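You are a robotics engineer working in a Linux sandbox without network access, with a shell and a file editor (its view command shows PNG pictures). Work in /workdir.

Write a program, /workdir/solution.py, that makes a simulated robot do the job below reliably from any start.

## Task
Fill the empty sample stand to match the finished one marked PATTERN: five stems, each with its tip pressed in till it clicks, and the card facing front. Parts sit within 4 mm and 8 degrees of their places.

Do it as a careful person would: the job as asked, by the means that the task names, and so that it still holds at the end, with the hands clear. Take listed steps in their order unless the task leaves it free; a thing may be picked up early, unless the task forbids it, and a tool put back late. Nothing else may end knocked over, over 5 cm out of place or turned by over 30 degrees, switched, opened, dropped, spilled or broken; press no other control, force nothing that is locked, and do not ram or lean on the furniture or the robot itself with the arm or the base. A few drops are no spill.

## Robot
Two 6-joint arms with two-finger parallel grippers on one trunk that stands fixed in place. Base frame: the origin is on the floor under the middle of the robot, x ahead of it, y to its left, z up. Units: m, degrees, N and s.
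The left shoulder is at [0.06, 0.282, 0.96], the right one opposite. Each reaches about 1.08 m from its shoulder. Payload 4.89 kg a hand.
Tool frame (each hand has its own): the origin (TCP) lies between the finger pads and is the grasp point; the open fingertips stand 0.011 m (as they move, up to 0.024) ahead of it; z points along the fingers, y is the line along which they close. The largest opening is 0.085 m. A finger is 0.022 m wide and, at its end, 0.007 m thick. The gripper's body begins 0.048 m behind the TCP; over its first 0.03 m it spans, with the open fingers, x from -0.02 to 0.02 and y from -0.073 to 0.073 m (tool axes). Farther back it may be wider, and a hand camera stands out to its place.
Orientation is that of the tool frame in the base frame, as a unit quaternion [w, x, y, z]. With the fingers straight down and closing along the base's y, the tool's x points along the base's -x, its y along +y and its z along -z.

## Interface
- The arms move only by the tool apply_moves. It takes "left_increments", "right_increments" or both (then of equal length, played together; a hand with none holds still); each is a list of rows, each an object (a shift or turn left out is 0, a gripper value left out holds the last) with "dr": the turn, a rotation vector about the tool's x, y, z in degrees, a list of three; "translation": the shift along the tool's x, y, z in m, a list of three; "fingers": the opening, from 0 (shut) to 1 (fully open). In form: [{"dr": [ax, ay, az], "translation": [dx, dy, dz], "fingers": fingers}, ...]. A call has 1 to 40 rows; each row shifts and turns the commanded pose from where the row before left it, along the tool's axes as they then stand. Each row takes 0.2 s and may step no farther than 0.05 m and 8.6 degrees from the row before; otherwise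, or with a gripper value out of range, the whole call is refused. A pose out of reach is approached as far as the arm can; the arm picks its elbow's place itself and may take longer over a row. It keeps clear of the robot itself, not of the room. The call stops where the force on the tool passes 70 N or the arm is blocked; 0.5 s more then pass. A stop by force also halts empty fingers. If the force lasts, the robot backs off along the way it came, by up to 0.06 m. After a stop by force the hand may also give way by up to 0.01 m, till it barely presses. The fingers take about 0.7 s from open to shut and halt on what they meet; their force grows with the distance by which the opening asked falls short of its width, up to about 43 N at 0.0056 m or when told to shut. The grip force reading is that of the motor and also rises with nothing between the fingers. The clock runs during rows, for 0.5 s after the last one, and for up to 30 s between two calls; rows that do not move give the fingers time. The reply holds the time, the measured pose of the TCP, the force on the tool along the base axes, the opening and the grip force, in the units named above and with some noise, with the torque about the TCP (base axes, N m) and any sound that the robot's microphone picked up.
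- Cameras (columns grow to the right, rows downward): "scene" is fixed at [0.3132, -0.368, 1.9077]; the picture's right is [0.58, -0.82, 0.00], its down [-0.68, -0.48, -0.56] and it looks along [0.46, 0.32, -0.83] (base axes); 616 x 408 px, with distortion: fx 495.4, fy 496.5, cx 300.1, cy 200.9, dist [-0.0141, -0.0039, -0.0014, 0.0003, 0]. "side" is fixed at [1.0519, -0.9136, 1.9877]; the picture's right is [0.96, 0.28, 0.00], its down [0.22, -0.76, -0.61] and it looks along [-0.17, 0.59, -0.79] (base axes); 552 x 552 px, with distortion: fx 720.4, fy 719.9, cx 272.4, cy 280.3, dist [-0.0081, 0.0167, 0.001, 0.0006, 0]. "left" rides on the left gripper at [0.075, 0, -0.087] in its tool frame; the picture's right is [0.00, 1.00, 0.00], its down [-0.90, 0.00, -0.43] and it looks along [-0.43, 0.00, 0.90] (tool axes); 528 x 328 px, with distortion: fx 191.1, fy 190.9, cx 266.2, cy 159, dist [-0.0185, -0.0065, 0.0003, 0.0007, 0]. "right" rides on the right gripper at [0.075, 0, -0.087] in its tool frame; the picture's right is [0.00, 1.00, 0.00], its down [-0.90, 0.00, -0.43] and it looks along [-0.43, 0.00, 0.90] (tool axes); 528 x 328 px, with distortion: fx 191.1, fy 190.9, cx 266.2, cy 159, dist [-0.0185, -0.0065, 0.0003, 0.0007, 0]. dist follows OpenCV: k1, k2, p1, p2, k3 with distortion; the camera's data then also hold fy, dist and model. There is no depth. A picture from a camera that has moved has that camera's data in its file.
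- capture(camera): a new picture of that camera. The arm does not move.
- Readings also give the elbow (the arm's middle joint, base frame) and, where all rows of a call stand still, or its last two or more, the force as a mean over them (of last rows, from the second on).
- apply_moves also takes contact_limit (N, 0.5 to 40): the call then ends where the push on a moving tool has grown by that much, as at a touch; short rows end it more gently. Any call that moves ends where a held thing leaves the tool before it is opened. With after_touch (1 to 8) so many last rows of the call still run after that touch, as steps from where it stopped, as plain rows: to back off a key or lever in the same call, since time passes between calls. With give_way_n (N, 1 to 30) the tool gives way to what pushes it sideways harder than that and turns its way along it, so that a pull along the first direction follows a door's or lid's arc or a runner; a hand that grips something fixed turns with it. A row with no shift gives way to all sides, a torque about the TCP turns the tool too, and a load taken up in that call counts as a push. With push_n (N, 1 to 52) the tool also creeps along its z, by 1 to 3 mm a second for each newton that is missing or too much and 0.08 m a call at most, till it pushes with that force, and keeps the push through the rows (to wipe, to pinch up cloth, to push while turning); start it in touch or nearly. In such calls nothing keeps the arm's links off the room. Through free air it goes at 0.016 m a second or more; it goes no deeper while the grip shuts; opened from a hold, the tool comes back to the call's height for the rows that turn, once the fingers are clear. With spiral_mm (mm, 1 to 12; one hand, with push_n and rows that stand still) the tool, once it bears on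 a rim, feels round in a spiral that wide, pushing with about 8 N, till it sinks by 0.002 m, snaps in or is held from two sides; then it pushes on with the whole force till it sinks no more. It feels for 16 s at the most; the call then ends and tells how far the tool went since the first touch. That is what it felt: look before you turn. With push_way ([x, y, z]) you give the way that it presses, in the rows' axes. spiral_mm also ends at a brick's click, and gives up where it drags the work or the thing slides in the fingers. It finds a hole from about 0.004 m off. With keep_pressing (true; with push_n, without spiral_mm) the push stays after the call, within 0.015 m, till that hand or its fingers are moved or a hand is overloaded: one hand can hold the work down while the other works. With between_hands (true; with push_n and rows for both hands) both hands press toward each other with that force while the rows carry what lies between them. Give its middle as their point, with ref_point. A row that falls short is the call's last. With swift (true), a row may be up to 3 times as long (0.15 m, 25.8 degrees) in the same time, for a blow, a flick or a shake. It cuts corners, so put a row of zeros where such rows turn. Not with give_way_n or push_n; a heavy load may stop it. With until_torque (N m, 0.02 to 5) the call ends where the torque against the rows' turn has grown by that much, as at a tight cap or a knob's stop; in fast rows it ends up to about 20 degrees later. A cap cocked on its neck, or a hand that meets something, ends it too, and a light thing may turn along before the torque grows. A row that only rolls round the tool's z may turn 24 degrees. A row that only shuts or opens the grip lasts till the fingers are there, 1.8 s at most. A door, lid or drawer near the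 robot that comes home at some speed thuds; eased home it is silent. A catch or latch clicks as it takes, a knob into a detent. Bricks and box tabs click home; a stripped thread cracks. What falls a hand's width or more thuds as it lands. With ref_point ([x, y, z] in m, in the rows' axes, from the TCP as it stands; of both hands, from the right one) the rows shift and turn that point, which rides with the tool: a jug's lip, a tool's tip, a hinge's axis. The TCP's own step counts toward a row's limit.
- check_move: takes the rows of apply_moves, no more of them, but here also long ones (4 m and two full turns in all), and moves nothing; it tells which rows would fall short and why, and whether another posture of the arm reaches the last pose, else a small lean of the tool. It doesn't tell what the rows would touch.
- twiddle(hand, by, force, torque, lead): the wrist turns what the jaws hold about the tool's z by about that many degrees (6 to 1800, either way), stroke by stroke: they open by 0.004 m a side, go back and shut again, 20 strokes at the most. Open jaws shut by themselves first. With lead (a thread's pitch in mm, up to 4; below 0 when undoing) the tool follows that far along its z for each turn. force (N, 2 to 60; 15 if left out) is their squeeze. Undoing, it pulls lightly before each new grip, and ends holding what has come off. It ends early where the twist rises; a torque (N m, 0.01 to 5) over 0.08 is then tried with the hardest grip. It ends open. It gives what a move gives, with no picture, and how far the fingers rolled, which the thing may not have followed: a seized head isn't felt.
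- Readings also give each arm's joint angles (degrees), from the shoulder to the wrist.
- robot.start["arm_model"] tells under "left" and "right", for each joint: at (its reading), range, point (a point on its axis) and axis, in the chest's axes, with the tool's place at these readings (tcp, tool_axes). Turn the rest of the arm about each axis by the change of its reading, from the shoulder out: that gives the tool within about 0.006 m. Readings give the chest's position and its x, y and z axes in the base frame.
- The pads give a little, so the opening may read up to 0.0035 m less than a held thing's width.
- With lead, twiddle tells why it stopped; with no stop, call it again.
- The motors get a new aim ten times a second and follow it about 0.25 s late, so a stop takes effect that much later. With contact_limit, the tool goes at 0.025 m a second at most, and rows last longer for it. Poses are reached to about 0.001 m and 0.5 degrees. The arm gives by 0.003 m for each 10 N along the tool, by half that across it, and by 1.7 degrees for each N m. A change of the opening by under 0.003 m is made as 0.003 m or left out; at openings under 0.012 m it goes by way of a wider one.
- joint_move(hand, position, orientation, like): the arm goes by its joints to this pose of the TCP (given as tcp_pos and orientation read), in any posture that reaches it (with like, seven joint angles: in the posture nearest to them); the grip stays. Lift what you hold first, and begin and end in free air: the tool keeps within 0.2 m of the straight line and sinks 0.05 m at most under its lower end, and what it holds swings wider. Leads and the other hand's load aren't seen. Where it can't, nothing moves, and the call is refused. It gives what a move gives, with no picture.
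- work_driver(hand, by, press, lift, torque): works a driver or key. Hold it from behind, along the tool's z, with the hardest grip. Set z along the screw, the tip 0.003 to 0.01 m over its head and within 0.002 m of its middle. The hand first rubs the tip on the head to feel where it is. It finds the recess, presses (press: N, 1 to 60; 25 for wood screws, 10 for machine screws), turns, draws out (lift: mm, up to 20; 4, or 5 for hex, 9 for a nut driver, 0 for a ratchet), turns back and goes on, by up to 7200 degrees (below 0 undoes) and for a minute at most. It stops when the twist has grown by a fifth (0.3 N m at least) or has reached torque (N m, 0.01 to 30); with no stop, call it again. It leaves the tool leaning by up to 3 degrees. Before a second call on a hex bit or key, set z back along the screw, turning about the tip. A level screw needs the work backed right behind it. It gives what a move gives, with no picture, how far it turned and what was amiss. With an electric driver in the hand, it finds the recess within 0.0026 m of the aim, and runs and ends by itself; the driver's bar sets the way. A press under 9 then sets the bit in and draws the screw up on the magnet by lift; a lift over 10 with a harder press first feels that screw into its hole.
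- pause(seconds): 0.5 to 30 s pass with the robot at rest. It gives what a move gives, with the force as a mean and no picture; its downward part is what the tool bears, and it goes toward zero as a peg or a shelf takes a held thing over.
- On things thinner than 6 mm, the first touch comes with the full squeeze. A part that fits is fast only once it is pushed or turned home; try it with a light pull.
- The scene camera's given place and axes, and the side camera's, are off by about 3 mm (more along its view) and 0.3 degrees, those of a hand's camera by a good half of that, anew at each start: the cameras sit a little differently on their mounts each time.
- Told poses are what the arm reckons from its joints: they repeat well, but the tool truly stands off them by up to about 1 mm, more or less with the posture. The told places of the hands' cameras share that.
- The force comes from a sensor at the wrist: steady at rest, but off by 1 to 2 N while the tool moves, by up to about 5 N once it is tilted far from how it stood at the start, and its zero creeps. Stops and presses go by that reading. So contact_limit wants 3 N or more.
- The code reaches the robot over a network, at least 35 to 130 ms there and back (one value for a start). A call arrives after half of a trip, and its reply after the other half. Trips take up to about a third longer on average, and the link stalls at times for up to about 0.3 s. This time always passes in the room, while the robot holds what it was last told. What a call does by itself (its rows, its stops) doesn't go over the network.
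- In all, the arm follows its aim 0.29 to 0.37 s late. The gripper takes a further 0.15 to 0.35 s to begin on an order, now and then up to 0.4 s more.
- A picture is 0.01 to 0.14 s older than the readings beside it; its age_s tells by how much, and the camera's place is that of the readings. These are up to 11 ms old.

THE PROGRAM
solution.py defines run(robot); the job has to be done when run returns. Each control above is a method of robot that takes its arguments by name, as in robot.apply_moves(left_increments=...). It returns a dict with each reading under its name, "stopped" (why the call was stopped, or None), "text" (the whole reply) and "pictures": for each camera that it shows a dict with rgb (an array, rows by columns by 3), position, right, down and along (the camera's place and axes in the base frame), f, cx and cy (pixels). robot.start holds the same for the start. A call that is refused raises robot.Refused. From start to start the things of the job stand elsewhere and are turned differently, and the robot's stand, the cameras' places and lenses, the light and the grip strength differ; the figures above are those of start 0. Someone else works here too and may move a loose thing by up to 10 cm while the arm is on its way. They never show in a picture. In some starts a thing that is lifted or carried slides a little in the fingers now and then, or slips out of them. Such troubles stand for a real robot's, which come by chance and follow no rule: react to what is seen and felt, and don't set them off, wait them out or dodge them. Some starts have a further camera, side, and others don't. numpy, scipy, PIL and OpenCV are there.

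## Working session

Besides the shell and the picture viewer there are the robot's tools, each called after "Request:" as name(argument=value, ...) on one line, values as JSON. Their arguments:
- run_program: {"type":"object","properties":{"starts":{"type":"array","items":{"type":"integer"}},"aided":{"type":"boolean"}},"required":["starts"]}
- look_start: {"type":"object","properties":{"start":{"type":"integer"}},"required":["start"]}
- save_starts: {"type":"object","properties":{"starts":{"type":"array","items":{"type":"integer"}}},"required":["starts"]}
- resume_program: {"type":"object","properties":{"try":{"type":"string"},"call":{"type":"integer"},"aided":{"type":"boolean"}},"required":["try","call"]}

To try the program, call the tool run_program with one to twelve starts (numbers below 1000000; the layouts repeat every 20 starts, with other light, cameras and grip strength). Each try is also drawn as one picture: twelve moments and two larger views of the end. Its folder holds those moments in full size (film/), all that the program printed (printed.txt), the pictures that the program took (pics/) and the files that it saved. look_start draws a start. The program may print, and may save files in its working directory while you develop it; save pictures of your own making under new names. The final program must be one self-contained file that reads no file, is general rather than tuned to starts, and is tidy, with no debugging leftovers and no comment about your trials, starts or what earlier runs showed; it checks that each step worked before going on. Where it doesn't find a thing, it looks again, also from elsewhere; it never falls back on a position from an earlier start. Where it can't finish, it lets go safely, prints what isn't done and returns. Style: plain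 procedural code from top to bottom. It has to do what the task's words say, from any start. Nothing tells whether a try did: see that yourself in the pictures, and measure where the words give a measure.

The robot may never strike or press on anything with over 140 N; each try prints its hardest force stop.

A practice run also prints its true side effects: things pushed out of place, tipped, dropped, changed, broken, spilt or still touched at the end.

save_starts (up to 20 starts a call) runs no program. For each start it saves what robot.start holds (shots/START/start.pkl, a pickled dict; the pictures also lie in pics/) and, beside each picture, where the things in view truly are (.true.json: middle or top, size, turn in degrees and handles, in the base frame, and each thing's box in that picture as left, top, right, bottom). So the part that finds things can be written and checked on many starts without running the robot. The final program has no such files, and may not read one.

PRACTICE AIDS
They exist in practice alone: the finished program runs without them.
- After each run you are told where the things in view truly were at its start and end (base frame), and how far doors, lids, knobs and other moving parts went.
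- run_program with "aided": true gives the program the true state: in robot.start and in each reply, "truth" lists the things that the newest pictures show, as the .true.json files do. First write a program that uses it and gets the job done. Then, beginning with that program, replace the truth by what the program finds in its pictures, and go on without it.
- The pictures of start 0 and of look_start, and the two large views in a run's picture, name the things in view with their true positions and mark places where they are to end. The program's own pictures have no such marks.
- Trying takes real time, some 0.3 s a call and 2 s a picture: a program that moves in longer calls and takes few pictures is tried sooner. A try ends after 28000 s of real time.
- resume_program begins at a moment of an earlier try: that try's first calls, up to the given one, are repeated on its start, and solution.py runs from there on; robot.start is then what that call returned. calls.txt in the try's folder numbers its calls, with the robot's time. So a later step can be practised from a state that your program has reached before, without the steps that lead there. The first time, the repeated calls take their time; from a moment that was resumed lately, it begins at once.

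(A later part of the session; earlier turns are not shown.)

```bash
cd /workdir; ls; python3 ok.py 045; cat nt.sh; grep -n -i "lip\|hold" runs/045_start294/printed.txt runs/045_start295/printed.txt runs/045_start293/printed.txt | head -40
```

```text
a2.py
a3.py
base0.py
card.pkl
cards
cards.pkl
cl.py
cv.py
ds.py
dump.py
dv.py
e.py
e1.py
e10.py
e11.py
e2.py
e200.py
e201.py
e202.py
e203.py
e204.py
e3.py
e4.py
e40.py
e41.py
e42.py
e43.py
e44.py
e45.py
e46.py
e5.py
e50.py
e51.py
e52.py
e53.py
e54.py
e6.py
e60.py
e61.py
e7.py
e8.py
e9.py
ed1.py
est.py
ev.py
exp0.py
fin.py
final.py
final_v1.py
first.pkl
fit0.py
fs.py
grab.py
grab2.py
h2.py
h3.py
h4.py
hv.py
lib0.py
lineup.pkl
lu.py
lv.py
lying.pkl
mk.log
mk.sh
mkset.log
mkset.py
nt.sh
o1.txt
ok.py
pics
pk.py
pv.py
r41.pkl
rp.py
runs
shots
sk.py
slant_044_1001.pkl
slant_044_1009.pkl
slant_044_286.pkl
slant_044_287.pkl
sol030.py
solution.py
src
src_old1
src_old10
src_old11
src_old2
src_old3
src_old4
src_old5
src_old6
src_old7
src_old8
src_old9
start0
t1.py
t10.py
t100.py
t101.py
t102.py
t103.py
t104.py
t105.py
t106.py
t107.py
t108.py
t109.py
t11.py
t110.py
t111.py
t12.py
t13.py
t14.py
t15.py
t16.py
t17.py
t17b.py
t18.py
t19.py
t2.py
t20.py
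t21.py
t22.py
t23.py
t24.py
t25.py
t26.py
t27.py
t28.py
t29.py
t3.py
t30.py
t31.py
t32.py
t33.py
t34.py
t35.py
t36.py
t37.py
t38.py
t4.py
t40.py
t41.py
t42.py
t43.py
t44.py
t45.py
t46.py
t47.py
t48.py
t49.py
t5.py
t50.py
t51.py
t52.py
t53.py
t54.pkl
t54.py
t55.py
t56.py
t56x.py
t57.py
t58.py
t59.py
t6.py
t60.py
t61.py
t62.py
t63.py
t64.py
t65.py
t66.py
t67.py
t68.py
t69.py
t7.py
t70.py
t71.py
t72.py
t73.py
t74.py
t75.py
t76.out
t76.py
t77.py
t78.py
t8.py
t80.py
t81.py
t82.py
t83.py
t84.py
t85.py
t86.py
t9.py
t90.py
t91.py
t92.py
t93.py
t94.py
t95.py
t96.py
t97.py
t98.py
t99.py
tb.py
tt.py
v
w0.py
w1.py
045_start289 ok  472 worst 1.2 tilt 1   [] pecks 12 rocks 0
045_start290 ok  457 worst 1.5 tilt 0   [] pecks 14 rocks 0
045_start291 ok  451 worst 3.7 tilt 5   [] pecks 12 rocks 0
045_start292 ok  451 worst 1.4 tilt 0  ['empty sample stand 7'] [] pecks 14 rocks 0
045_start293 ok  536 worst 3.8 tilt 5   ['lip brush is no longer where', 'card would not go in'] pecks 28 rocks 0
045_start294 ok  503 worst 2.8 tilt 4   ['green stem slipped out of th', 'fingers did not get hold of '] pecks 13 rocks 0
045_start295 ok  453 worst 1.2 tilt 1   ['fingers did not get hold of '] pecks 13 rocks 0
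045_start296 ok  404 worst 1.2 tilt 0   [] pecks 12 rocks 0
045_start297 ok  521 worst 1.3 tilt 0   ['silicone tip slipped out of ', 'lip brush is no longer where'] pecks 12 rocks 0
045_start301 ok  528 worst 3.3 tilt 5   ['silicone tip is no longer wh'] pecks 12 rocks 0
# nt.sh start [from] [to]: notes with press lines folded
d=$(dirname $(ls runs/*_start$1/notes.txt | tail -1))
awk -v a=${2:-0} -v b=${3:-9999} '$1>=a && $1<=b { if ($2=="press") {printf "%s/%s%s ", $3,$4,($5=="True"?"!":""); p=1} else { if(p) print ""; p=0; print substr($0,1,190)} }' $d/notes.txt
runs/045_start294/printed.txt:1:Setback: the green stem slipped out of the fingers
runs/045_start294/printed.txt:2:Setback: the fingers did not get hold of the lip brush
runs/045_start295/printed.txt:1:Setback: the fingers did not get hold of the lip brush
runs/045_start293/printed.txt:1:Setback: the lip brush is no longer where it was
```

```bash
cd /workdir; wc -l src/*; cat src/p1.py
```

```text
    19 src/c1.py
    22 src/c2.py
    32 src/c3.py
    93 src/dev.py
   337 src/p1.py
   247 src/p2.py
   537 src/p3.py
   303 src/p4.py
   740 src/p5.py
  2330 total
"""Fill the empty sample stand to match the one marked PATTERN.

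The hands' cameras survey the bench and read the pattern.  Then one hand puts in the stems, presses the
tips home and sets the card in its slot, while the other hand watches from the side.  Whenever a step
fails, the bench is surveyed afresh and the job goes on from what is seen.

Lengths are in metres and angles in degrees.  A pose is (position, rotation matrix) in the base
frame; a "spot" is (x, y, yaw) of a thing that stands flat on the bench, with its own x pointing
away from the robot.
"""
import functools
import itertools
from types import SimpleNamespace

import cv2
import numpy as np
from scipy.optimize import linear_sum_assignment
from scipy.spatial import cKDTree
from scipy.spatial.transform import Rotation

# ---------------------------------------------------------------- geometry

UP = np.array([0.0, 0.0, 1.0])
FINGERS_DOWN = np.diag([-1.0, 1.0, -1.0])
BENCH = 0.75
SKYLINE = 0.875


class Setback(Exception):
    """A step did not work out; the job goes on after a fresh look."""


def altered(record, **fields):
    return SimpleNamespace(**{**vars(record), **fields})


def unit(v):
    return np.asarray(v, float) / max(np.linalg.norm(v), 1e-12)


def turn(axis, degrees=1.0):
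    return Rotation.from_rotvec(np.asarray(axis, float) * degrees, degrees=True).as_matrix()


def heading(degrees):
    return np.array([np.cos(np.radians(degrees)), np.sin(np.radians(degrees)), 0.0])


def bearing(v):
    return np.degrees(np.arctan2(v[1], v[0]))


def wrap(degrees):
    return (degrees + 180.0) % 360.0 - 180.0


def swing(a, b):
    """Rotation vector of the shortest turn from direction a to direction b."""
    cross = np.cross(unit(a), unit(b))
    return unit(cross) * np.degrees(np.arctan2(np.linalg.norm(cross), unit(a) @ unit(b)))


def tool(azimuth, tilt, roll=0.0):
    """Fingers down, leaning to point along the azimuth; the camera is on the rear side."""
    return turn(UP, azimuth) @ turn([1, 0, 0], roll) @ turn([0, 1, 0], -tilt) @ FINGERS_DOWN


def on_bench(spot):
    return np.array([spot[0], spot[1], BENCH]), turn(UP, spot[2])


def carry(pose, points):
    return np.asarray(points, float) @ pose[1].T + pose[0]


def local(pose, points):
    return (np.asarray(points, float) - pose[0]) @ pose[1]


def compose(outer, inner):
    return carry(outer, inner[0]), outer[1] @ inner[1]


def inverse(pose):
    return -pose[0] @ pose[1], pose[1].T


def shifted(pose, by):
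    return pose[0] + np.asarray(by, float), pose[1]


def grid(*axes):
    return np.array(list(itertools.product(*axes)), float)


def span(reach, step):
    return np.arange(-round(reach / step), round(reach / step) + 1) * step


def block(x, y, z):
    """Corners of a box given in mm."""
    return grid(x, y, z) / 1000


def lathe(*profile, at=(0, 0)):
    """Points of a convex round body from (height, radius) pairs in mm."""
    return np.array([[at[0] + r * np.cos(a), at[1] + r * np.sin(a), h] for h, r in profile
                     for a in np.arange(24) * np.pi / 12]) / 1000


# ---------------------------------------------------------------- reach and clearance

SIDE = {"left": 1, "right": -1}
OTHER = {"left": "right", "right": "left"}
SHOULDER = {hand: np.array([0.06, side * 0.42, 0.96]) for hand, side in SIDE.items()}
JOINT_LOW = np.array([-165, -90, 14, -60, 20, -170])
JOINT_HIGH = np.array([165, 105, 160, 268, 160, 170])
FULL_OPENING = 0.085
EMPTY = 0.0008


def wrist_and_pan(hand, pose):
    """The centre of the wrist, and the heading of the plane in which the arm bends."""
    wrist = pose[0] - 0.242 * pose[1][:, 2]
    away = wrist - SHOULDER[hand]
    return wrist, bearing(away) + SIDE[hand] * np.degrees(np.arcsin(0.134 / max(np.hypot(*away[:2]), 0.2)))


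def posture(hand, pose):
    """Joint angles and the centres of the wrist's housings, or None if out of reach."""
    side, axes, (wrist, pan) = SIDE[hand], pose[1], wrist_and_pan(hand, pose)
    away = wrist - SHOULDER[hand]
    if np.hypot(*away[:2]) < 0.2:
        return None
    ahead, across = heading(pan), heading(pan + 90)
    link = unit(np.cross(axes[:, 2], across))
    out, high = (away - 0.1 * link) @ ahead, (away - 0.1 * link)[2]
    bend = (out ** 2 + high ** 2 - 0.425 ** 2 - 0.392 ** 2) / (2 * 0.425 * 0.392)
    if abs(bend) >= 1:
        return None
    elbow = np.arccos(bend)
    lift = np.arctan2(out, high) - np.arctan2(0.392 * np.sin(elbow), 0.425 + 0.392 * bend)
    level = np.cross(across, link)
    joints = np.degrees([
        -side * np.radians(pan), lift, elbow, lift + elbow - np.arctan2(-link[2], link @ ahead),
        np.pi / 2 + np.arctan2(side * np.cross(level, axes[:, 2]) @ link, level @ axes[:, 2]),
        np.arctan2(side * np.cross(link, axes[:, 0]) @ axes[:, 2], -link @ axes[:, 0])])
    if (joints < JOINT_LOW).any() or (joints > JOINT_HIGH).any():
        return None
    housing = wrist - 0.1 * link
    return joints, np.array([wrist, housing, housing + side * 0.134 * across])


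def within_reach(hand, pose):
    """The pose, drawn in toward the shoulder as far as it takes to reach it."""
    inward = unit((SHOULDER[hand] - pose[0]) * [1, 1, 0])
    nearer = (shifted(pose, back * inward) for back in np.arange(0, 0.25, 0.005))
    return next((trial for trial in nearer if posture(hand, trial)), pose)


def finger_end(opening):
    """How far the fingertips stand ahead of the TCP."""
    return np.sqrt(0.0571 ** 2 - (opening / 2 - 0.0052) ** 2) - 0.0329


def hand_sections(opening):
    """The gripper as lofts of (z, x from, x to, half width) in mm."""
    end, half = finger_end(opening) * 1000, opening * 500
    return [[(end, -11, 11, half + 8), (end - 5, -11, 11, half + 13), (end - 22, -11, 11, half + 15),
             (end - 25, -17, 17, half + 22), (end - 44, -19, 19, half + 34),
             (-65, -20, 20, 66 + 0.3 * half), (-80, -36, 36, 60), (-95, -39, 39, 42),
             (-200, -42, 42, 42)],
            [(-79, -58, -30, 26), (-121, -58, -30, 26)],
            [(-79, 40, 104, 15), (-113, 40, 104, 15)]]


@functools.lru_cache(None)
def hand_points(opening):
    """Points on the gripper's surface, in the tool frame."""
    points = []
    for loft in hand_sections(opening):
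        for a, b in zip(loft, loft[1:]):
            for z, x0, x1, y in np.linspace(a, b, int((a[0] - b[0]) / 10) + 2):
                xs = np.linspace(x0, x1, int((x1 - x0) / 9) + 2)
                ys = np.linspace(-y, y, int(y / 4.5) + 2)
                points += [block(xs, (-y, y), [z]), block((x0, x1), ys, [z])]
    return np.vstack(points)


def prism(spot, x, y, height):
    """An obstacle on the bench: a box given in mm in the frame of a spot."""
    centre = carry(on_bench(spot), [sum(x) / 2000, sum(y) / 2000, 0])
    return [centre[0], centre[1], *heading(spot[2])[:2], (x[1] - x[0]) / 2000, (y[1] - y[0]) / 2000,
            BENCH + height / 1000]


def distance(points, prisms):
    """Distance from each point to the nearest obstacle; negative inside one."""
    x, y, cos, sin, half_x, half_y, top = np.array(prisms).T
    dx, dy = points[:, :1] - x, points[:, 1:2] - y
    gaps = np.array([abs(dx * cos + dy * sin) - half_x, abs(dy * cos - dx * sin) - half_y,
                     points[:, 2:] - top])
    return (np.linalg.norm(np.maximum(gaps, 0), axis=0) + np.minimum(gaps.max(0), 0)).min(1)


def clearance(hand, pose, shape, prisms, headroom=0.03):
    """Least gap between the hand and the obstacles; -1 if the pose, or that much above it, is out of reach."""
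    arm = posture(hand, pose)
    if arm is None or posture(hand, shifted(pose, headroom * UP)) is None:
        return -1.0
    points = carry(pose, shape)
    return min(distance(points, prisms).min(), points[shape[:, 2] < -0.04, 2].min() - BENCH,
               distance(arm[1], prisms).min() - 0.07, arm[1][:, 2].min() - BENCH - 0.07)


# ---------------------------------------------------------------- motion

def measured(cell, hand):
    w, x, y, z = cell.reading[hand + "_orientation"]
    return np.array(cell.reading[hand + "_tcp_pos"]), Rotation.from_quat([x, y, z, w]).as_matrix()


def opening(cell, hand):
    return float(np.clip(cell.reading[hand + "_opening"], 0, FULL_OPENING))


def load(cell, hand):
    return cell.reading[hand + "_ft_force"][2]


def lean_and_azimuth(axes):
    lean = swing(-UP, axes[:, 2])
    return lean, bearing((turn(lean, -1) @ axes @ FINGERS_DOWN)[:, 0])


def poses_between(hand, start, goal, step):
    """A straight path on which the wrist rolls the way that keeps it inside its range."""
    (lean0, azimuth0), (lean1, azimuth1) = lean_and_azimuth(start[1]), lean_and_azimuth(goal[1])
    pan0, pan1 = wrist_and_pan(hand, start)[1], wrist_and_pan(hand, goal)[1]
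    twist = wrap(azimuth1 - pan1) - wrap(azimuth0 - pan0) + pan1 - pan0
    first, last = posture(hand, start), posture(hand, goal)
    if first and last:
        change = last[0] - first[0]
        twist += 360 * round((SIDE[hand] * (change[5] - change[0]) - twist) / 360)
    count = int(np.ceil(max(np.linalg.norm(goal[0] - start[0]) / step - 1e-3,
                            (np.linalg.norm(lean1 - lean0) + abs(twist)) / 8 - 1e-3, 1)))
    return [(start[0] + (goal[0] - start[0]) * t,
             turn(lean0 + (lean1 - lean0) * t) @ tool(azimuth0 + twist * t, 0))
            for t in np.arange(1, count + 1) / count]


def move(cell, hand, *goals, step=0.03, fingers=None, rest=1, touch=None):
    """Go through the poses in straight lines.  Returns True if a touch ended the move.

    The robot takes rows to 0.1 mm and 0.01 degrees, so the commanded pose is tracked with rows
    that are rounded likewise."""
    path = [cell.aim[hand]]
    for goal in goals:
        path += poses_between(hand, path[-1], goal, step)
    path = path[1:] + [path[-1]] * rest
    options = {"contact_limit": touch} if touch else {}
    for first in range(0, len(path), 40):
        rows = []
        for position, axes in path[first:first + 40]:
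            here, facing = cell.aim[hand]
            shift = np.round((position - here) @ facing, 4)
            spin = np.round(Rotation.from_matrix(facing.T @ axes).as_rotvec(degrees=True), 2)
            cell.aim[hand] = here + facing @ shift, facing @ turn(spin)
            rows.append({"translation": shift.tolist(), "dr": spin.tolist()})
        if fingers is not None:
            rows[0]["fingers"] = min(fingers / FULL_OPENING, 1.0)
        cell.reading = cell.robot.apply_moves(**{hand + "_increments": rows}, **options)
        cell.clicked |= "snap" in str(cell.reading.get("heard"))
        stopped = cell.reading["stopped"]
        if stopped:
            cell.aim[hand] = measured(cell, hand)
        if cell.held and opening(cell, cell.held.hand) < EMPTY:
            name, cell.held = cell.held.name, None
            raise Setback(f"the {name} slipped out of the fingers")
        if stopped and touch:
            return True
        if stopped:
            raise Setback(f"the {hand} hand's move was cut short: {stopped}")
    return False


def set_fingers(cell, hand, width):
    move(cell, hand, fingers=width)
    return opening(cell, hand)


def path_through(hand, *corners):
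    return [within_reach(hand, pose) for a, b in zip(corners, corners[1:]) for pose in poses_between(hand, a, b, 0.03)]


def lowered(hand, path, shape, prisms, most):
    """A level path, brought down toward the bench as far as the obstacles allow, by "most" at its two ends."""
    def clear(pose):
        return carry(pose, shape)[:, 2].min() > BENCH + 0.029 and clearance(hand, pose, shape, prisms, 0) > 0.015

    drops = np.zeros(len(path))
    for index, pose in enumerate(path):
        while clear(shifted(pose, -(drops[index] + 0.008) * UP)):
            drops[index] += 0.008
    drops[[0, -1]] = np.minimum(drops[[0, -1]], most)
    along = np.cumsum([0] + [np.linalg.norm(b[0] - a[0]) for a, b in zip(path, path[1:])])
    drops = (drops + np.maximum(abs(along[:, None] - along) - 0.03, 0)).min(1)
    return [shifted(pose, -drop * UP) for pose, drop in zip(path, drops)]


def travel(cell, hand, goal, fingers=None, aside=(0, 0, 0), prisms=None):
    """Rise clear of everything on the bench, cross over, and come straight down.  Tells if the goal was reached.

    The crossing goes by way of a point that lies "aside" from the goal.  If obstacles are given it is
    as low as they allow, so that a part that slips has not far to fall."""
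    start, shape = cell.aim[hand], hand_points(0.012)
    if cell.held and cell.held.hand == hand:
        shape = np.vstack([shape, carry(cell.held.grip, np.vstack(SHAPES[cell.held.name]))])
    level = SKYLINE + max(-(shape @ axes[2]).min() for _, axes in [start, *poses_between(hand, start, goal, 1)])
    rises = [max(level - pose[0][2], 0) for pose in (start, goal)]
    up, over = shifted(start, rises[0] * UP), shifted(goal, rises[1] * UP)
    crossing = [within_reach(hand, up), *path_through(hand, up, *[shifted(over, aside)] * any(aside), over)]
    if prisms:
        crossing = lowered(hand, crossing, shape, prisms, rises)
    if prisms: note("level", [round((carry(pose, shape)[:, 2].min() - BENCH) * 1000) for pose in crossing])
    path = path_through(hand, start, crossing[0])[:-1] + crossing + path_through(hand, crossing[-1], goal)
    move(cell, hand, *path, step=0.045, fingers=fingers)
    error = measured(cell, hand)[0] - cell.aim[hand][0]
    cell.aim[hand] = shifted(cell.aim[hand], error if np.linalg.norm(error) > 0.002 else error / 2)
    return np.linalg.norm(cell.aim[hand][0] - goal[0]) < 0.01


def park(cell, hand):
    goal = np.array([0.45, SIDE[hand] * 0.5, 1.0]), tool(0, 0)
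    if np.linalg.norm(cell.aim[hand][0] - goal[0]) > 0.01:
        travel(cell, hand, goal)
```

```bash
cd /workdir; cat src/p5.py
```

```text
# ---------------------------------------------------------------- looking round

SEEN = 0.24
SURE, FAIR = 1.05, 0.75


def holds(cell, hand):
    return cell.held is not None and cell.held.hand == hand


def look_from(cell, hand, pose, fingers=FULL_OPENING):
    park(cell, OTHER[hand])
    if holds(cell, hand):
        pose, fingers = shifted(pose, 0.07 * UP), None
    travel(cell, hand, within_reach(hand, pose), fingers)
    return take(cell, hand)


def overview(cell, x):
    """Pictures of the whole bench from high up; they serve to calibrate the hands' cameras, too."""
    pics = []
    for hand, ys in (("left", (0.08, 0.3)), ("right", (-0.16, -0.4))):
        pics += [look_from(cell, hand, (np.array([x, y, 0.98]), tool(0, 15))) for y in ys]
        calibrate(cell, hand, pics[-2:])
    return pics


def find_spot(cell, pics, name, spots, near=(0.74, 0), reach=0.55):
    """Find a stand or board by its colours, off the other spots.  If it doesn't show, look again from elsewhere."""
    others = {key: spot for key, spot in spots.items() if key != name}
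    cards = [bodies_of(cell, "pattern", others["pattern"])[-1]] if "pattern" in others else []
    spot, score = best_spot(screened(pics, cards), LOOKS[name], others.values(), near, reach)
    if score < 0.15:
        pics = pics + overview(cell, 0.68)
        spot, score = best_spot(screened(pics, cards), LOOKS[name], others.values(), (0.74, 0), 0.55)
    note("first" if reach > 0.2 else "found", name, spot, score)
    if score < 0.15:
        raise Setback(f"the {name} is nowhere to be seen")
    return spot


def first_look(cell):
    """Find the stands and boards roughly, and choose where to survey them from."""
    cell.spots, cell.stations = {}, []
    pics, spots = overview(cell, (0.58, 0.5, 0.66)[cell.setbacks % 3]), {}
    for name in LOOKS:
        spots[name] = find_spot(cell, pics, name, spots)
    back = max(spots["tip board"][0] + 0.04, spots["pattern"][0] + 0.005) + 0.07
    cell.spots, cell.area = spots, (back - 0.28, back, spots["tip board"][1] - 0.25, spots["pattern"][1] + 0.2)
    for hand, ys in (("left", (spots["pattern"][1] + 0.02, spots["stand"][1] + 0.06)),
                     ("right", spots["tip board"][1] + np.array([0.09, -0.11]))):
        rows = [(back - 0.22, 0.91, 25), (back - 0.1, 0.92, 10 if back > 0.9 else 0)]
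        for y, way in zip(ys, (1, -1)):
            cell.stations += [(hand, (np.array([x, y, z]), tool(0, tilt))) for x, z, tilt in rows[::way]]


def update_spots(cell, pics):
    """Measure the stands and boards.  A board is looked for afresh only while it bears what marks it out."""
    stocked = not cell.sockets or any(name in STEMS and found.nest in range(5) for name, found in cell.parts.items())
    for name, spot in list(cell.spots.items()):
        if {"tip board": cell.card_in == name, "stem board": stocked}.get(name, True):
            spot = find_spot(cell, pics, name, cell.spots, spot, 0.13)
        nearest = sorted(pics, key=lambda pic: np.linalg.norm(pic.eye[:2] - spot[:2] + [0.08, 0]))[:3]
        cell.spots[name], support = fit_spot(cell, nearest, name, spot)
        note("spot", name, cell.spots[name], 0, support)
        if support < 0.3 and not cell.sockets:
            raise Setback(f"the {name} is not where it seemed to be")


def read_pattern(cell, pics):
    """Note which stem and tip stand in which socket; of each kind, four must show clearly."""
    sockets = holes(cell, "pattern", SOCKETS)
    for again in (False, True):
        pics = pics + (look_round(cell, sockets[2] + TIP_SEAT) if again else [])
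        kinds = assign(pics, STEMS, sockets), assign(pics, TIPS, sockets + TIP_SEAT)
        note("pattern", [(name[:3], *found) for kind in kinds for name, found in kind.items()])
        if all(sum(score > SEEN for _, score in kind.values()) >= 4 for kind in kinds):
            cell.sockets = {name: index for kind in kinds for name, (index, _) in kind.items()}
            return
    raise Setback("the pattern can't be made out")


def look_at(cell, target, options, hands=None):
    """A picture of a point from close by, or None if no free hand can get a view of it."""
    options = list(options)
    for hand in hands or hands_for(target):
        pose = None if holds(cell, hand) else viewpoint(cell, hand, target, options)
        if pose:
            return look_from(cell, hand, pose, WATCH_OPENING)
    return None


def look_round(cell, point):
    """Pictures of a point from above and from both sides."""
    above = [(0, 10), (0, -12), (90, 15), (-90, 15), (0, 0), (0, 30), (45, 30), (-45, 30)]
    aside = [[(side * azimuth, slope) for slope in (38, 28) for azimuth in (60, 90, 30, 120, 150, 0)]
             for side in (1, -1)]
    pics = []
    for lines in (above, *aside):
        lines = [line for line in lines if all(tool(*line)[:, 2] @ unit(point - pic.eye) < 0.92 for pic in pics)]
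        pic = look_at(cell, point, close_views(lines), [pics[0].hand, OTHER[pics[0].hand]] if pics else None)
        pics += [pic] if pic else []
    return pics


def done(cell, name):
    if name == "card":
        return cell.card_in == "stand" and cell.card_level
    return at_goal(cell, name) and (name in STEMS or name in cell.pressed)


def lost(cell):
    """The parts whose places are not known.  A tip that is pressed in goes with its stem."""
    return [name for name in RODS if name not in cell.parts and not (cell.held and cell.held.name == name)
            and not (name in cell.pressed and not done(cell, stem_for(cell, name)))]


def remember(cell, name, found):
    cell.parts[name] = found
    for tip in riders(cell, name):
        nest = found.nest if at_goal(cell, name) else None
        cell.parts[tip] = place(found.foot + TIP_SEAT[2] * found.axis, found.axis, nest=nest)


def forget(cell, name):
    for tip in riders(cell, name):
        cell.parts.pop(tip, None)
    return cell.parts.pop(name, None)


def doubt(cell, point):
    """How much it counts against a point that the fingers have shut on nothing there."""
    return 0.2 * sum(np.linalg.norm(point - miss) < 0.015 for miss in cell.misses)


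def inspect(cell, point):
    """Look closely at a point and note the lost parts that are surely there.  Returns the doubtful fits."""
    pics, fits = look_round(cell, point + 0.008 * UP), []
    while pics and lost(cell):
        views = [close_up(pic, point + 0.01 * UP) for pic in screened(pics, known_parts(cell))]
        fits = [(name, identify(cell, views, name, point)) for name in lost(cell)]
        for name, found in fits:
            found.score -= doubt(cell, middle_of(name, found)) + 0.2 * (len(pics) == 1)
        name, found = max(fits, key=lambda entry: entry[1].score)
        note("fits", len(pics), [(key[:3], fitted.score) for key, fitted in fits], name, middle_of(name, found), found.axis, found.nest)
        if found.score < SURE:
            return fits
        remember(cell, name, found)
    return []


def search(cell, pics, records):
    """Look closely at the likeliest places for the lost parts, then at the rear and the front of the bench."""
    front, back, right, left = cell.area
    checked, doubtful = [], []
    for rows in ((), (back - 0.025, front + 0.07)):
        if rows and lost(cell):
            points = grid(rows, np.arange(right + 0.08, left - 0.1, 0.16), [BENCH + 0.02])
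            pics = [look_at(cell, point, close_views([(0, 5), (0, -10), (0, 20)], [0.2]))
                    for point in points[np.argsort(points[:, 1])]]
            pics = [pic for pic in pics if pic]
            records = [scenery(cell, pic) for pic in pics]
        if not (pics and lost(cell)):
            break
        chances = len(lost(cell)) + 3
        ranked = [(score - doubt(cell, point), point) for score, point in suspects(cell, pics, records, lost(cell))]
        note("suspects", [np.r_[score, point[:2]] for score, point in ranked[:6]])
        for score, point in sorted(ranked, key=lambda entry: -entry[0]):
            fresh = all(np.hypot(*(point - other)[:2]) > 0.02 for other in checked)
            if fresh and chances and lost(cell) and score > 0.3:
                chances -= 1
                checked.append(point)
                doubtful += inspect(cell, point)
    for name, found in sorted(doubtful, key=lambda entry: -entry[1].score):
        if name in lost(cell) and found.score > FAIR:
            remember(cell, name, found)


def survey(cell):
    """Look over the bench: where the stands, boards and parts are, and what is in place."""
    if not cell.sockets:
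        first_look(cell)
    pics = [look_from(cell, *station) for station in cell.stations]
    update_spots(cell, pics)
    if not cell.sockets:
        measure_area(cell, pics)
        read_pattern(cell, pics)
        for names in (STEMS, TIPS):
            feet = nests(cell, next(iter(names)))[:5]
            for name, (nest, _) in assign(pics, names, feet).items():
                cell.parts[name] = place(feet[nest], nest=nest)
    shows = {name: card_shows(pics, card_pose(name, cell.spots[name])) for name in ("tip board", "stand")}
    note("card", list(shows.values()))
    cell.card_in = max(shows, key=shows.get) if max(shows.values()) > 0.05 and not cell.held else None
    standing = {name: in_nest(cell, pics, name, found.nest)
                for name, found in cell.parts.items() if found.nest is not None}
    note("standing", [(name[:3], found.score) for name, found in standing.items()])
    cell.parts = {name: found for name, found in {**cell.parts, **standing}.items() if found.score > SEEN}
    if not cell.held:
        cell.records = cell.records or screened([scenery(cell, pic) for pic in pics], known_parts(cell), 4)
        cell.news = list(map(novelty, screened(pics, known_parts(cell)), cell.records))
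        search(cell, pics, cell.records)
        if not lost(cell):
            cell.records = screened(pics, known_parts(cell), 4)


# ---------------------------------------------------------------- picking up

def sight_part(cell, pic, name):
    """Measure a part's place in a picture taken from close over it.  Returns how far it was off."""
    old, middle = cell.parts[name], middle_of(name, cell.parts[name])
    line = middle + np.outer(np.arange(0.012, 0.12, 0.002), unit(pic.eye - middle))
    if old.nest is None and distance(line, standing_things(cell, [name, *riders(cell, name)])).min() < 0.002:
        return 0.0
    forget(cell, name)
    view = close_up(pic, middle)
    if old.nest is None:
        found = settle([view], name, old)
        seen = found.score > FAIR - 0.1
    else:
        steps = grid(span(0.004, 0.001), span(0.006, 0.00025), [0])
        shifts = steps @ turn(UP, bearing(old.foot - pic.eye)).T
        scores = match([pic], name, old.foot + shifts, UP)
        edges = agreement([view], rod_bodies(name, old.foot, UP), shifts)
        best = np.argmax(scores / 3 + edges - abs(steps) @ [80, 10, 0])
        found = place(old.foot + shifts[best], UP, scores[best] + edges[best], old.nest)
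        seen = found.score > 0.42
    note("sight", name, found.score, (found.foot - old.foot) * 1000)
    draw("sight", [pic], lambda pic: rod_bodies(name, found.foot, found.axis), found.foot)
    if not seen:
        cell.misses.append(middle_of(name, old))
        raise Setback(f"the {name} is no longer where it was")
    remember(cell, name, found)
    return np.linalg.norm(found.foot - old.foot) + 0.02 * np.linalg.norm(found.axis - old.axis)


def sight_card(cell, pic):
    old = cell.spots[cell.card_in]
    spot, support = fit_spot(cell, [pic], cell.card_in, old, 0.005)
    note("sight card", support, spot - old)
    if support < 0.35:
        raise Setback("the card is no longer where it was")
    cell.spots[cell.card_in] = spot
    return np.linalg.norm(spot[:2] - old[:2])


def hover(cell, plan):
    """Bring the open hand over the place where it is to grip."""
    prisms, shape = obstacles(cell), hand_points(HOVER_OPENING)
    poses = [within_reach(plan.hand, shifted(plan.pose, high * UP)) for high in (0.04, 0.06, 0.08, 0.1, 0.12)]
    park(cell, OTHER[plan.hand])
    pose = next((pose for pose in poses if clearance(plan.hand, pose, shape, prisms) > 0.008), poses[-1])
    if not travel(cell, plan.hand, pose, max(HOVER_OPENING, plan.width)):
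        raise Setback(f"the {plan.hand} hand fell short of its goal")


def approach(cell, name, planner):
    """Hover over a thing and look at it till its place is certain.  Returns the plan for gripping it."""
    plan, certain = planner(cell, name), False
    cell.tries[name] += plan is not None
    for _ in range(4):
        if plan is None:
            return None
        hover(cell, plan)
        if certain:
            return plan
        pic = take(cell, plan.hand)
        certain = (sight_card(cell, pic) if name == "card" else sight_part(cell, pic, name)) < 0.004
        old, plan = plan, planner(cell, name)
        if (plan and plan.hand == old.hand and np.linalg.norm(plan.pose[0] - old.pose[0]) < 0.012
                and np.trace(plan.pose[1].T @ old.pose[1]) > 2.93):
            return plan
    raise Setback(f"the {name} could not be made out clearly")


def feel_down(cell, hand, drop):
    """Lower the hand gently.  Returns True if it touched something on the way."""
    return move(cell, hand, shifted(cell.aim[hand], -drop * UP), step=0.002, touch=3.5)


def rise(cell, hand, by):
    move(cell, hand, shifted(cell.aim[hand], by * UP), step=0.005, rest=3)


def grasp(cell, name, plan):
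    """Go down round a thing and shut the fingers.  Returns the force reading of the free hand."""
    hand = plan.hand
    high = shifted(plan.pose, (cell.aim[hand][0][2] - plan.pose[0][2]) * UP)
    move(cell, hand, within_reach(hand, high), fingers=plan.width, rest=3)
    free = load(cell, hand)
    down = [within_reach(hand, pose) for pose in poses_between(hand, high, shifted(plan.pose, 0.008 * UP), 0.01)]
    touched = move(cell, hand, *down, step=0.005, touch=6) or feel_down(cell, hand, 0.008 + 0.004 * plan.endwise)
    short = measured(cell, hand)[0][2] - plan.pose[0][2]
    note("pick", name, hand, touched, short * 1000)
    found = forget(cell, name)
    cell.pressed.discard(name)
    if touched or plan.endwise:
        rise(cell, hand, 0.0012 if touched else 0.0035)
    width = set_fingers(cell, hand, 0) if short < 0.003 else 0
    note("width", width * 1000)
    if not EMPTY < width < plan.width - 0.005:
        cell.misses += [middle_of(name, found)] if found else []
        set_fingers(cell, hand, plan.width)
        raise Setback(f"the fingers did not get hold of the {name}")
    cell.held = SimpleNamespace(name=name, hand=hand, grip=plan.grip, planned=plan.grip)
    return free


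def pick(cell, name, plan):
    free = grasp(cell, name, plan)
    if name == "card":
        cell.card_in = None
    for step, risen in ((0.009, 0.009), (0.007, 0.016), (0.009, 0.025)):
        rise(cell, plan.hand, step)
        note("lift", load(cell, plan.hand) - free, opening(cell, plan.hand) * 1000)
< truncated lines 318-410 >
...* np.tanh(covered) / len(views)
        trials.append((scores.max(), shifted(trial, shifts[scores.argmax()])))
    score, trial = max(trials, key=lambda entry: entry[0])
    if score < (0.7 if name in STEMS else 0.35):
        note("held", name, score)
        raise Setback(f"the {name} no longer shows between the fingers as it was taken")

    def grip_for(numbers):
        return compose(trial, (numbers[:3], turn(numbers[3:])))

    def model(numbers, view):
        return [carry(compose(view.holder, grip_for(numbers)), body) for body in SHAPES[name]]

    spread = (0.001, 0.001, 0.001, 2, 0.1, 0.1) if name == "card" else (0.001, 0.001, 0.001, 4, 2, 0.01)
    numbers, _ = fit(own + others, model, np.zeros(6), spread, (2.5, 2, 1.5, 1.5))
    old, cell.held.grip = cell.held.grip, grip_for(numbers)
    note("held", name, score, _, local(planned, cell.held.grip[0]) * 1000,
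         Rotation.from_matrix(planned[1].T @ cell.held.grip[1]).as_rotvec(degrees=True))
    draw("held", [own[-1], others[-1]], lambda view: model(numbers, view), carry(own[-1].holder, cell.held.grip[0]))
    return np.linalg.norm(cell.held.grip[0] - old[0])


def over_goal(cell, goal, gap):
    """The hand's pose that holds the thing so far above the mouth of its goal."""
    return compose(shifted(goal, (depth_of(cell.held.name) + gap) * UP), inverse(cell.held.grip))


def hold_over(cell, goal, gap):
    name, hand, pose = cell.held.name, cell.held.hand, over_goal(cell, goal, gap)
    if clearance(hand, pose, hand_points(0.01), obstacles(cell, partners(cell, name)), 0) < 0:
        raise Setback(f"the {name} has turned too far in the fingers")
    move(cell, hand, within_reach(hand, shifted(pose, 0.004 * UP)), pose, step=0.015, rest=2)


def line_up(cell, turned):
    """Measure the goal while the hand is raised, then the held thing as it comes down.  Returns the goal."""
    name, hand = cell.held.name, cell.held.hand
    first, empty = take(cell, hand), take(cell, OTHER[hand])
    goal, register = sight_goal(cell, [first, empty], turned)
    first.holder = empty.holder = first.pose
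    own, others = [first], []
    if name == "card":
        sight_held(cell, own, [empty])
    stem = rod_bodies(stem_for(cell, name), goal[0] - TIP_SEAT, UP) if name in TIPS else []
    for gap in (0.016, 0.008, 0.012, 0.008):
        hold_over(cell, goal, gap)
        near, far = take(cell, hand), take(cell, OTHER[hand])
        near.holder = far.holder = near.pose
        far.eye = far.eye - register
        side = np.sign(local(near.pose, far.eye)[1])
        finger = [body for body in finger_bodies(near.pose, opening(cell, hand))
                  if side * local(near.pose, body)[:, 1].mean() > -0.002]
        own += screened([near], stem)
        others += screened([far if name == "card" else changes(far, empty)], stem + finger)
        if sight_held(cell, own, others) < 0.0006 and len(others) > 1:
            break
    return goal


def above_goal(cell, goal):
    """How far the held thing still is above its goal."""
    return compose(measured(cell, cell.held.hand), cell.held.grip)[0][2] - goal[0][2]


def feel_round(cell, hand):
    """Let the held thing feel round for its hole under a light push."""
    cell.reading = cell.robot.apply_moves(**{hand + "_increments": [{}, {}]}, push_n=5, spiral_mm=4,
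                                          push_way=(-UP @ cell.aim[hand][1]).tolist())
    cell.aim[hand] = measured(cell, hand)
    move(cell, hand)


def lower_in(cell, goal):
    """Lower the held stem or card.  Tells whether it went "in", stood on the "rim" or met "air"."""
    hand = cell.held.hand
    touched = feel_down(cell, hand, above_goal(cell, goal) + 0.006)
    note("lower", touched, above_goal(cell, goal) * 1000)
    if touched and cell.held.name in STEMS and above_goal(cell, goal) > 0.0055:
        feel_round(cell, hand)
        note("spiral", cell.reading["stopped"], above_goal(cell, goal) * 1000)
    return "air" if not touched else "in" if above_goal(cell, goal) < 0.0055 else "rim"


def press_down(cell, free):
    """Press the held tip a small step down.  Returns how hard it pushes."""
    hand = cell.held.hand
    move(cell, hand, shifted(cell.aim[hand], -0.0012 * UP), rest=2)
    return load(cell, hand) - free


def press_home(cell, goal, free):
    """Press on a tip that is in its bore till it clicks; where it binds, rock it about the bore's mouth.

    Returns False if it has lost its footing.  Only a tip that has clicked counts as pressed."""
    name, hand = cell.held.name, cell.held.hand
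    mouth, lowest = goal[0] + depth_of(name) * UP, above_goal(cell, goal) - 0.007
    across = unit(cell.aim[hand][1][:, 1] * [1, 1, 0])
    along = np.cross(across, UP)
    for rock in (6 * across, -12 * across, 6 * (across + along), -12 * along, 6 * along):
        push = load(cell, hand) - free
        while not cell.clicked and push < 14 and above_goal(cell, goal) > lowest:
            push = press_down(cell, free)
            note("press", push, above_goal(cell, goal) * 1000, cell.clicked)
        if cell.clicked or push < 5:
            break
        position, axes = cell.aim[hand]
        move(cell, hand, *((mouth + turn(rock, part) @ (position - mouth), turn(rock, part) @ axes)
                           for part in (1 / 3, 2 / 3, 1)), rest=2)
        note("rock", rock, load(cell, hand) - free, above_goal(cell, goal) * 1000, cell.clicked)
    if cell.clicked:
        cell.pressed.add(name)
    rise(cell, hand, max(0.0006 * push - 0.001, 0.001))
    return cell.clicked or push > 5


def press_in(cell, goal):
    """Press the held tip down in small steps.  Tells whether it went "in", stood on the "rim" or met "air".

    A shank that has found the bore sinks as the push grows; one that stands on the rim does not
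    sink, and one that slides off the rim loses its push."""
    hand, met, cell.clicked = cell.held.hand, None, False
    free = load(cell, hand)
    feel_down(cell, hand, max(above_goal(cell, goal) - 0.005, 0))
    for _ in range(24):
        push, left = press_down(cell, free), above_goal(cell, goal)
        note("press", push, left * 1000, cell.clicked)
        if met is None and push > 2:
            met = left
        if cell.clicked or (left < -0.002 if met is None else push > 8 or met - left > 0.007):
            break
    if not cell.clicked and (met is None or met < 0.0016 or push < 5):
        return "air"
    if not cell.clicked and met - left < 0.0012:
        return "rim"
    return "in" if press_home(cell, goal, free) else "air"


def feel_for(cell, goal, untried):
    """Try the likeliest of the OFFSETS round the goal in turn.  Returns True once the held thing is in.

    The weights in "untried" are lowered for the offsets that prove wrong."""
    name, hand = cell.held.name, cell.held.hand
    apart = np.linalg.norm(OFFSETS[:, None] - OFFSETS, axis=-1)
    scatter = (0.0015, 0.0018, 1) if name == "card" else (0.002, 0.0012, 1)
    likely = (1 + ((OFFSETS / scatter) ** 2).sum(1)) ** -2.0
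    for _ in range(6):
        best = np.argmax((apart < 0.001) @ (likely * untried))
        hold_over(cell, shifted(goal, goal[1] @ OFFSETS[best]), 0.004)
        note("peck", OFFSETS[best, :2] * 1000)
        outcome = press_in(cell, goal) if name in TIPS else lower_in(cell, goal)
        if outcome == "in":
            return True
        untried[apart[best] < (0.0037 if outcome == "air" else 0.001)] *= 0.03
        rise(cell, hand, depth_of(name) + 0.007 - min(above_goal(cell, goal), depth_of(name)))
    return False


def level_card(cell, hand, goal):
    """Look whether the card has dropped in at both ends; if one rests on the slot's end, slide it off."""
    for _ in range(8):
        fingers = finger_bodies(measured(cell, hand), opening(cell, hand))
        slant = card_slant(*screened([take(cell, OTHER[hand])], fingers), goal)
        if not slant:
            cell.card_level = True
            return
        set_fingers(cell, hand, 0)
        move(cell, hand, shifted(cell.aim[hand], -0.002 * slant * goal[1][:, 1]), rest=2)
        set_fingers(cell, hand, 0.022)
    raise Setback("the card sits askew in its slot")


def leave_in(cell, goal):
    """Let go of the held thing at its goal."""
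    name, hand = cell.held.name, cell.held.hand
    release(cell)
    if name == "card":
        cell.card_in, cell.card_level = cell.card_to, False
        level_card(cell, hand, goal)
    else:
        nest = 5 + cell.sockets[name]
        remember(cell, name, place(goal[0] + PROUD * (name in TIPS and name not in cell.pressed), nest=nest))
    if name in TIPS and name not in cell.pressed:
        raise Setback(f"the {name} has not clicked")


def put(cell):
    name, hand = cell.held.name, cell.held.hand
    plan = plan_put(cell, name, hand, cell.held.grip)
    if plan is None:
        raise Setback(f"the {name} can't be brought to its place as it is held")
    turned, view = plan
    park(cell, OTHER[hand])
    aside = -0.07 * heading(cell.spots["stand"][2]) * (name != "card")
    if not travel(cell, hand, over_goal(cell, goal_of(cell, name, turned), RAISED), None, aside, obstacles(cell)):
        raise Setback(f"the {hand} hand fell short of its goal")
    travel(cell, OTHER[hand], view, WATCH_OPENING)
    untried = np.ones(len(OFFSETS))
    for _ in range(2):
        goal, untried = line_up(cell, turned), np.sqrt(untried)
        if feel_for(cell, goal, untried):
            leave_in(cell, goal)
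            park(cell, OTHER[hand])
            return
        hold_over(cell, goal, RAISED)
    raise Setback(f"the {name} would not go in")


# ---------------------------------------------------------------- the job

MOST_TRIES = 9


def strayed(cell, name):
    """Whether a part lies on the stand."""
    return (name in cell.parts and name not in cell.pressed and lies(cell.parts[name])
            and distance(middle_of(name, cell.parts[name])[None] * [1, 1, 0],
                         [prism(cell.spots["stand"], *STAND_BOXES[0])])[0] < 0.005)


def unfinished(cell):
    """What is still to do, in order: what is loose on the stand, stems, tips, card."""
    order = sorted(RODS, key=lambda name: (not at_goal(cell, name), not strayed(cell, name), name in TIPS,
                                           cell.sockets.get(name, 0)))
    return [name for name in [*order, "card"] if not done(cell, name)]


def ready(cell, name):
    if name == "card":
        return cell.card_in is not None
    return name in cell.parts and (name in STEMS or done(cell, stem_for(cell, name)))


def make_room(cell, name):
    """Stand the stems that hem in a part on the bench."""
    for stem in in_the_way(cell, name):
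        plan = approach(cell, stem, plan_pick)
        if plan:
            cell.tries[name] += 0.5
            pick(cell, stem, plan)
            set_down(cell, upright=True)
            inspect(cell, middle_of(name, forget(cell, name)) - 0.005 * UP)
        if name not in cell.parts:
            raise Setback(f"the {name} is no longer where it was")


def fit_in(cell, name):
    """Bring a thing to its place, or else to a handier place on the bench."""
    plan = approach(cell, name, plan_pick) if ready(cell, name) else None
    if plan and name in TIPS and at_goal(cell, name):
        free, cell.clicked = grasp(cell, name, plan), False
        press_home(cell, goal_of(cell, name), free)
        leave_in(cell, goal_of(cell, name))
    elif plan:
        pick(cell, name, plan)
        put(cell)
    elif name in RODS and (strayed(cell, name) or ready(cell, name) and lies(cell.parts[name])):
        if strayed(cell, name):
            make_room(cell, name)
        plan = approach(cell, name, plan_rescue)
        if plan:
            pick(cell, name, plan)
            set_down(cell)


def work(cell, stuck):
    """Take on the first thing that can be done; the card waits for the rest unless the job is stuck.

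    Returns False if there was nothing."""
    left, before = unfinished(cell), dict(cell.tries)
    for name in sorted(left, key=lambda name: (name == "card", cell.tries[name] > 3)):
        if cell.tries[name] < MOST_TRIES and (name != "card" or stuck or len(left) == 1):
            fit_in(cell, name)
        if cell.tries != before:
            return True
    return False


def withdraw(cell):
    for hand in sorted(SIDE, key=lambda hand: -cell.aim[hand][0][2]):
        park(cell, hand)


def retry_card(cell):
    """Try the stand again with the held card; every other time, give it back to its board for a new grip."""
    cell.tries["card"] += 1
    cell.card_to = "tip board" if cell.tries["card"] % 2 else "stand"
    put(cell)


def new_cell(robot):
    """The record of all that is known about the robot and the bench."""
    cell = SimpleNamespace(
        robot=robot, reading=robot.start, aim={},   # the last reply, and each hand's commanded pose
        mounts={}, lens_shift={}, white={},         # each hand camera's place, its correction, the bench's colour
        area=(0.70, 0.77, -0.45, 0.45),             # bare bench (front, back, right, left); measured in the survey
        spots={}, parts={}, sockets={},             # stands and boards, stems and tips, each part's socket number
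        held=None, pressed=set(), clicked=False,    # the thing in the hand, the tips that have clicked
        card_in="tip board", card_to="stand", card_level=True,
        stations=[], records=[], news=[],           # survey poses, their earlier pictures, what has changed since
        misses=[], patches=[],                      # where the fingers found nothing, where parts were set down
        tries=dict.fromkeys([*RODS, "card"], 0), setbacks=0)
    for hand in SIDE:
        pose, raw = measured(cell, hand), robot.start["pictures"][hand]
        axes = np.array([raw["right"], raw["down"], raw["along"]])
        cell.aim[hand], cell.lens_shift[hand], cell.white[hand] = pose, np.zeros(3), np.float32([200] * 3)
        cell.mounts[hand] = local(pose, raw["position"]), axes @ pose[1]
    return cell


def run(robot):
    cell = new_cell(robot)
    idle = 0
    for rounds_left in range(40, 0, -1):
        try:
            if cell.held and (cell.held.name in RODS or cell.tries["card"] >= MOST_TRIES or rounds_left < 5):
                set_down(cell, upright=cell.held.name == "card")
            withdraw(cell)
            survey(cell)
            if cell.held:
                retry_card(cell)
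            elif not unfinished(cell) or idle == 3 or rounds_left < 5:
                withdraw(cell)
                break
            idle, cell.card_to = idle + 1, "stand"
            while work(cell, stuck=idle > 1):
                idle = 0
        except (Setback, robot.Refused) as trouble:
            idle, cell.setbacks = 0, cell.setbacks + 1
            print("Setback:", trouble)
            note("SETBACK", trouble)
    print("Not done: " + ", ".join(unfinished(cell)) if unfinished(cell) else "The stand matches the pattern.")
```

```bash
cd /workdir; grep -n -i "setback" runs/045_start29[345]/notes.txt; cat runs/045_start29[345]/printed.txt; python3 t109.py 045 | tail -30
```

```text
runs/045_start293/notes.txt:159:298 SETBACK the lip brush is no longer where it was
runs/045_start293/notes.txt:232:428 SETBACK the card would not go in
runs/045_start294/notes.txt:79:155 SETBACK the green stem slipped out of the fingers
runs/045_start294/notes.txt:189:358 SETBACK the fingers did not get hold of the lip brush
runs/045_start295/notes.txt:163:306 SETBACK the fingers did not get hold of the lip brush
Setback: the lip brush is no longer where it was
Setback: the card would not go in
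The stand matches the pattern.
Setback: the green stem slipped out of the fingers
Setback: the fingers did not get hold of the lip brush
The stand matches the pattern.
Setback: the fingers did not get hold of the lip brush
The stand matches the pattern.
('card', 'left') 4 offset mean [-0.46 -0.4 ] rms [1.07 0.75] delta mean [ 0.15 -0.15] | offset-delta mean [-0.61 -0.25] rms [1.51 0.96] slope [np.float64(-0.32), np.float64(-0.56)] pecks 1.25
('card', 'right') 16 offset mean [ 0.14 -0.04] rms [0.69 0.72] delta mean [ 0.41 -0.27] | offset-delta mean [-0.27  0.24] rms [0.85 0.91] slope [np.float64(0.08), np.float64(0.2)] pecks 2.0
('stem', 'left') 50 offset mean [0.39 0.23] rms [0.89 0.71] delta mean [-0.12  0.05] | offset-delta mean [0.51 0.18] rms [1.04 0.76] slope [np.float64(-0.69), np.float64(-0.2)] pecks 1.0
('tip', 'left') 4 offset mean [0.42 0.27] rms [0.6  0.38] delta mean [-0.37 -0.33] | offset-delta mean [0.79 0.6 ] rms [0.91 0.77] slope [np.float64(0.05), np.float64(-0.66)] pecks 1.0
('tip', 'right') 46 offset mean [-0.08  0.22] rms [0.65 0.76] delta mean [ 1.13 -0.18] | offset-delta mean [-1.21  0.4 ] rms [1.48 0.95] slope [np.float64(-0.23), np.float64(-0.01)] pecks 1.0
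```

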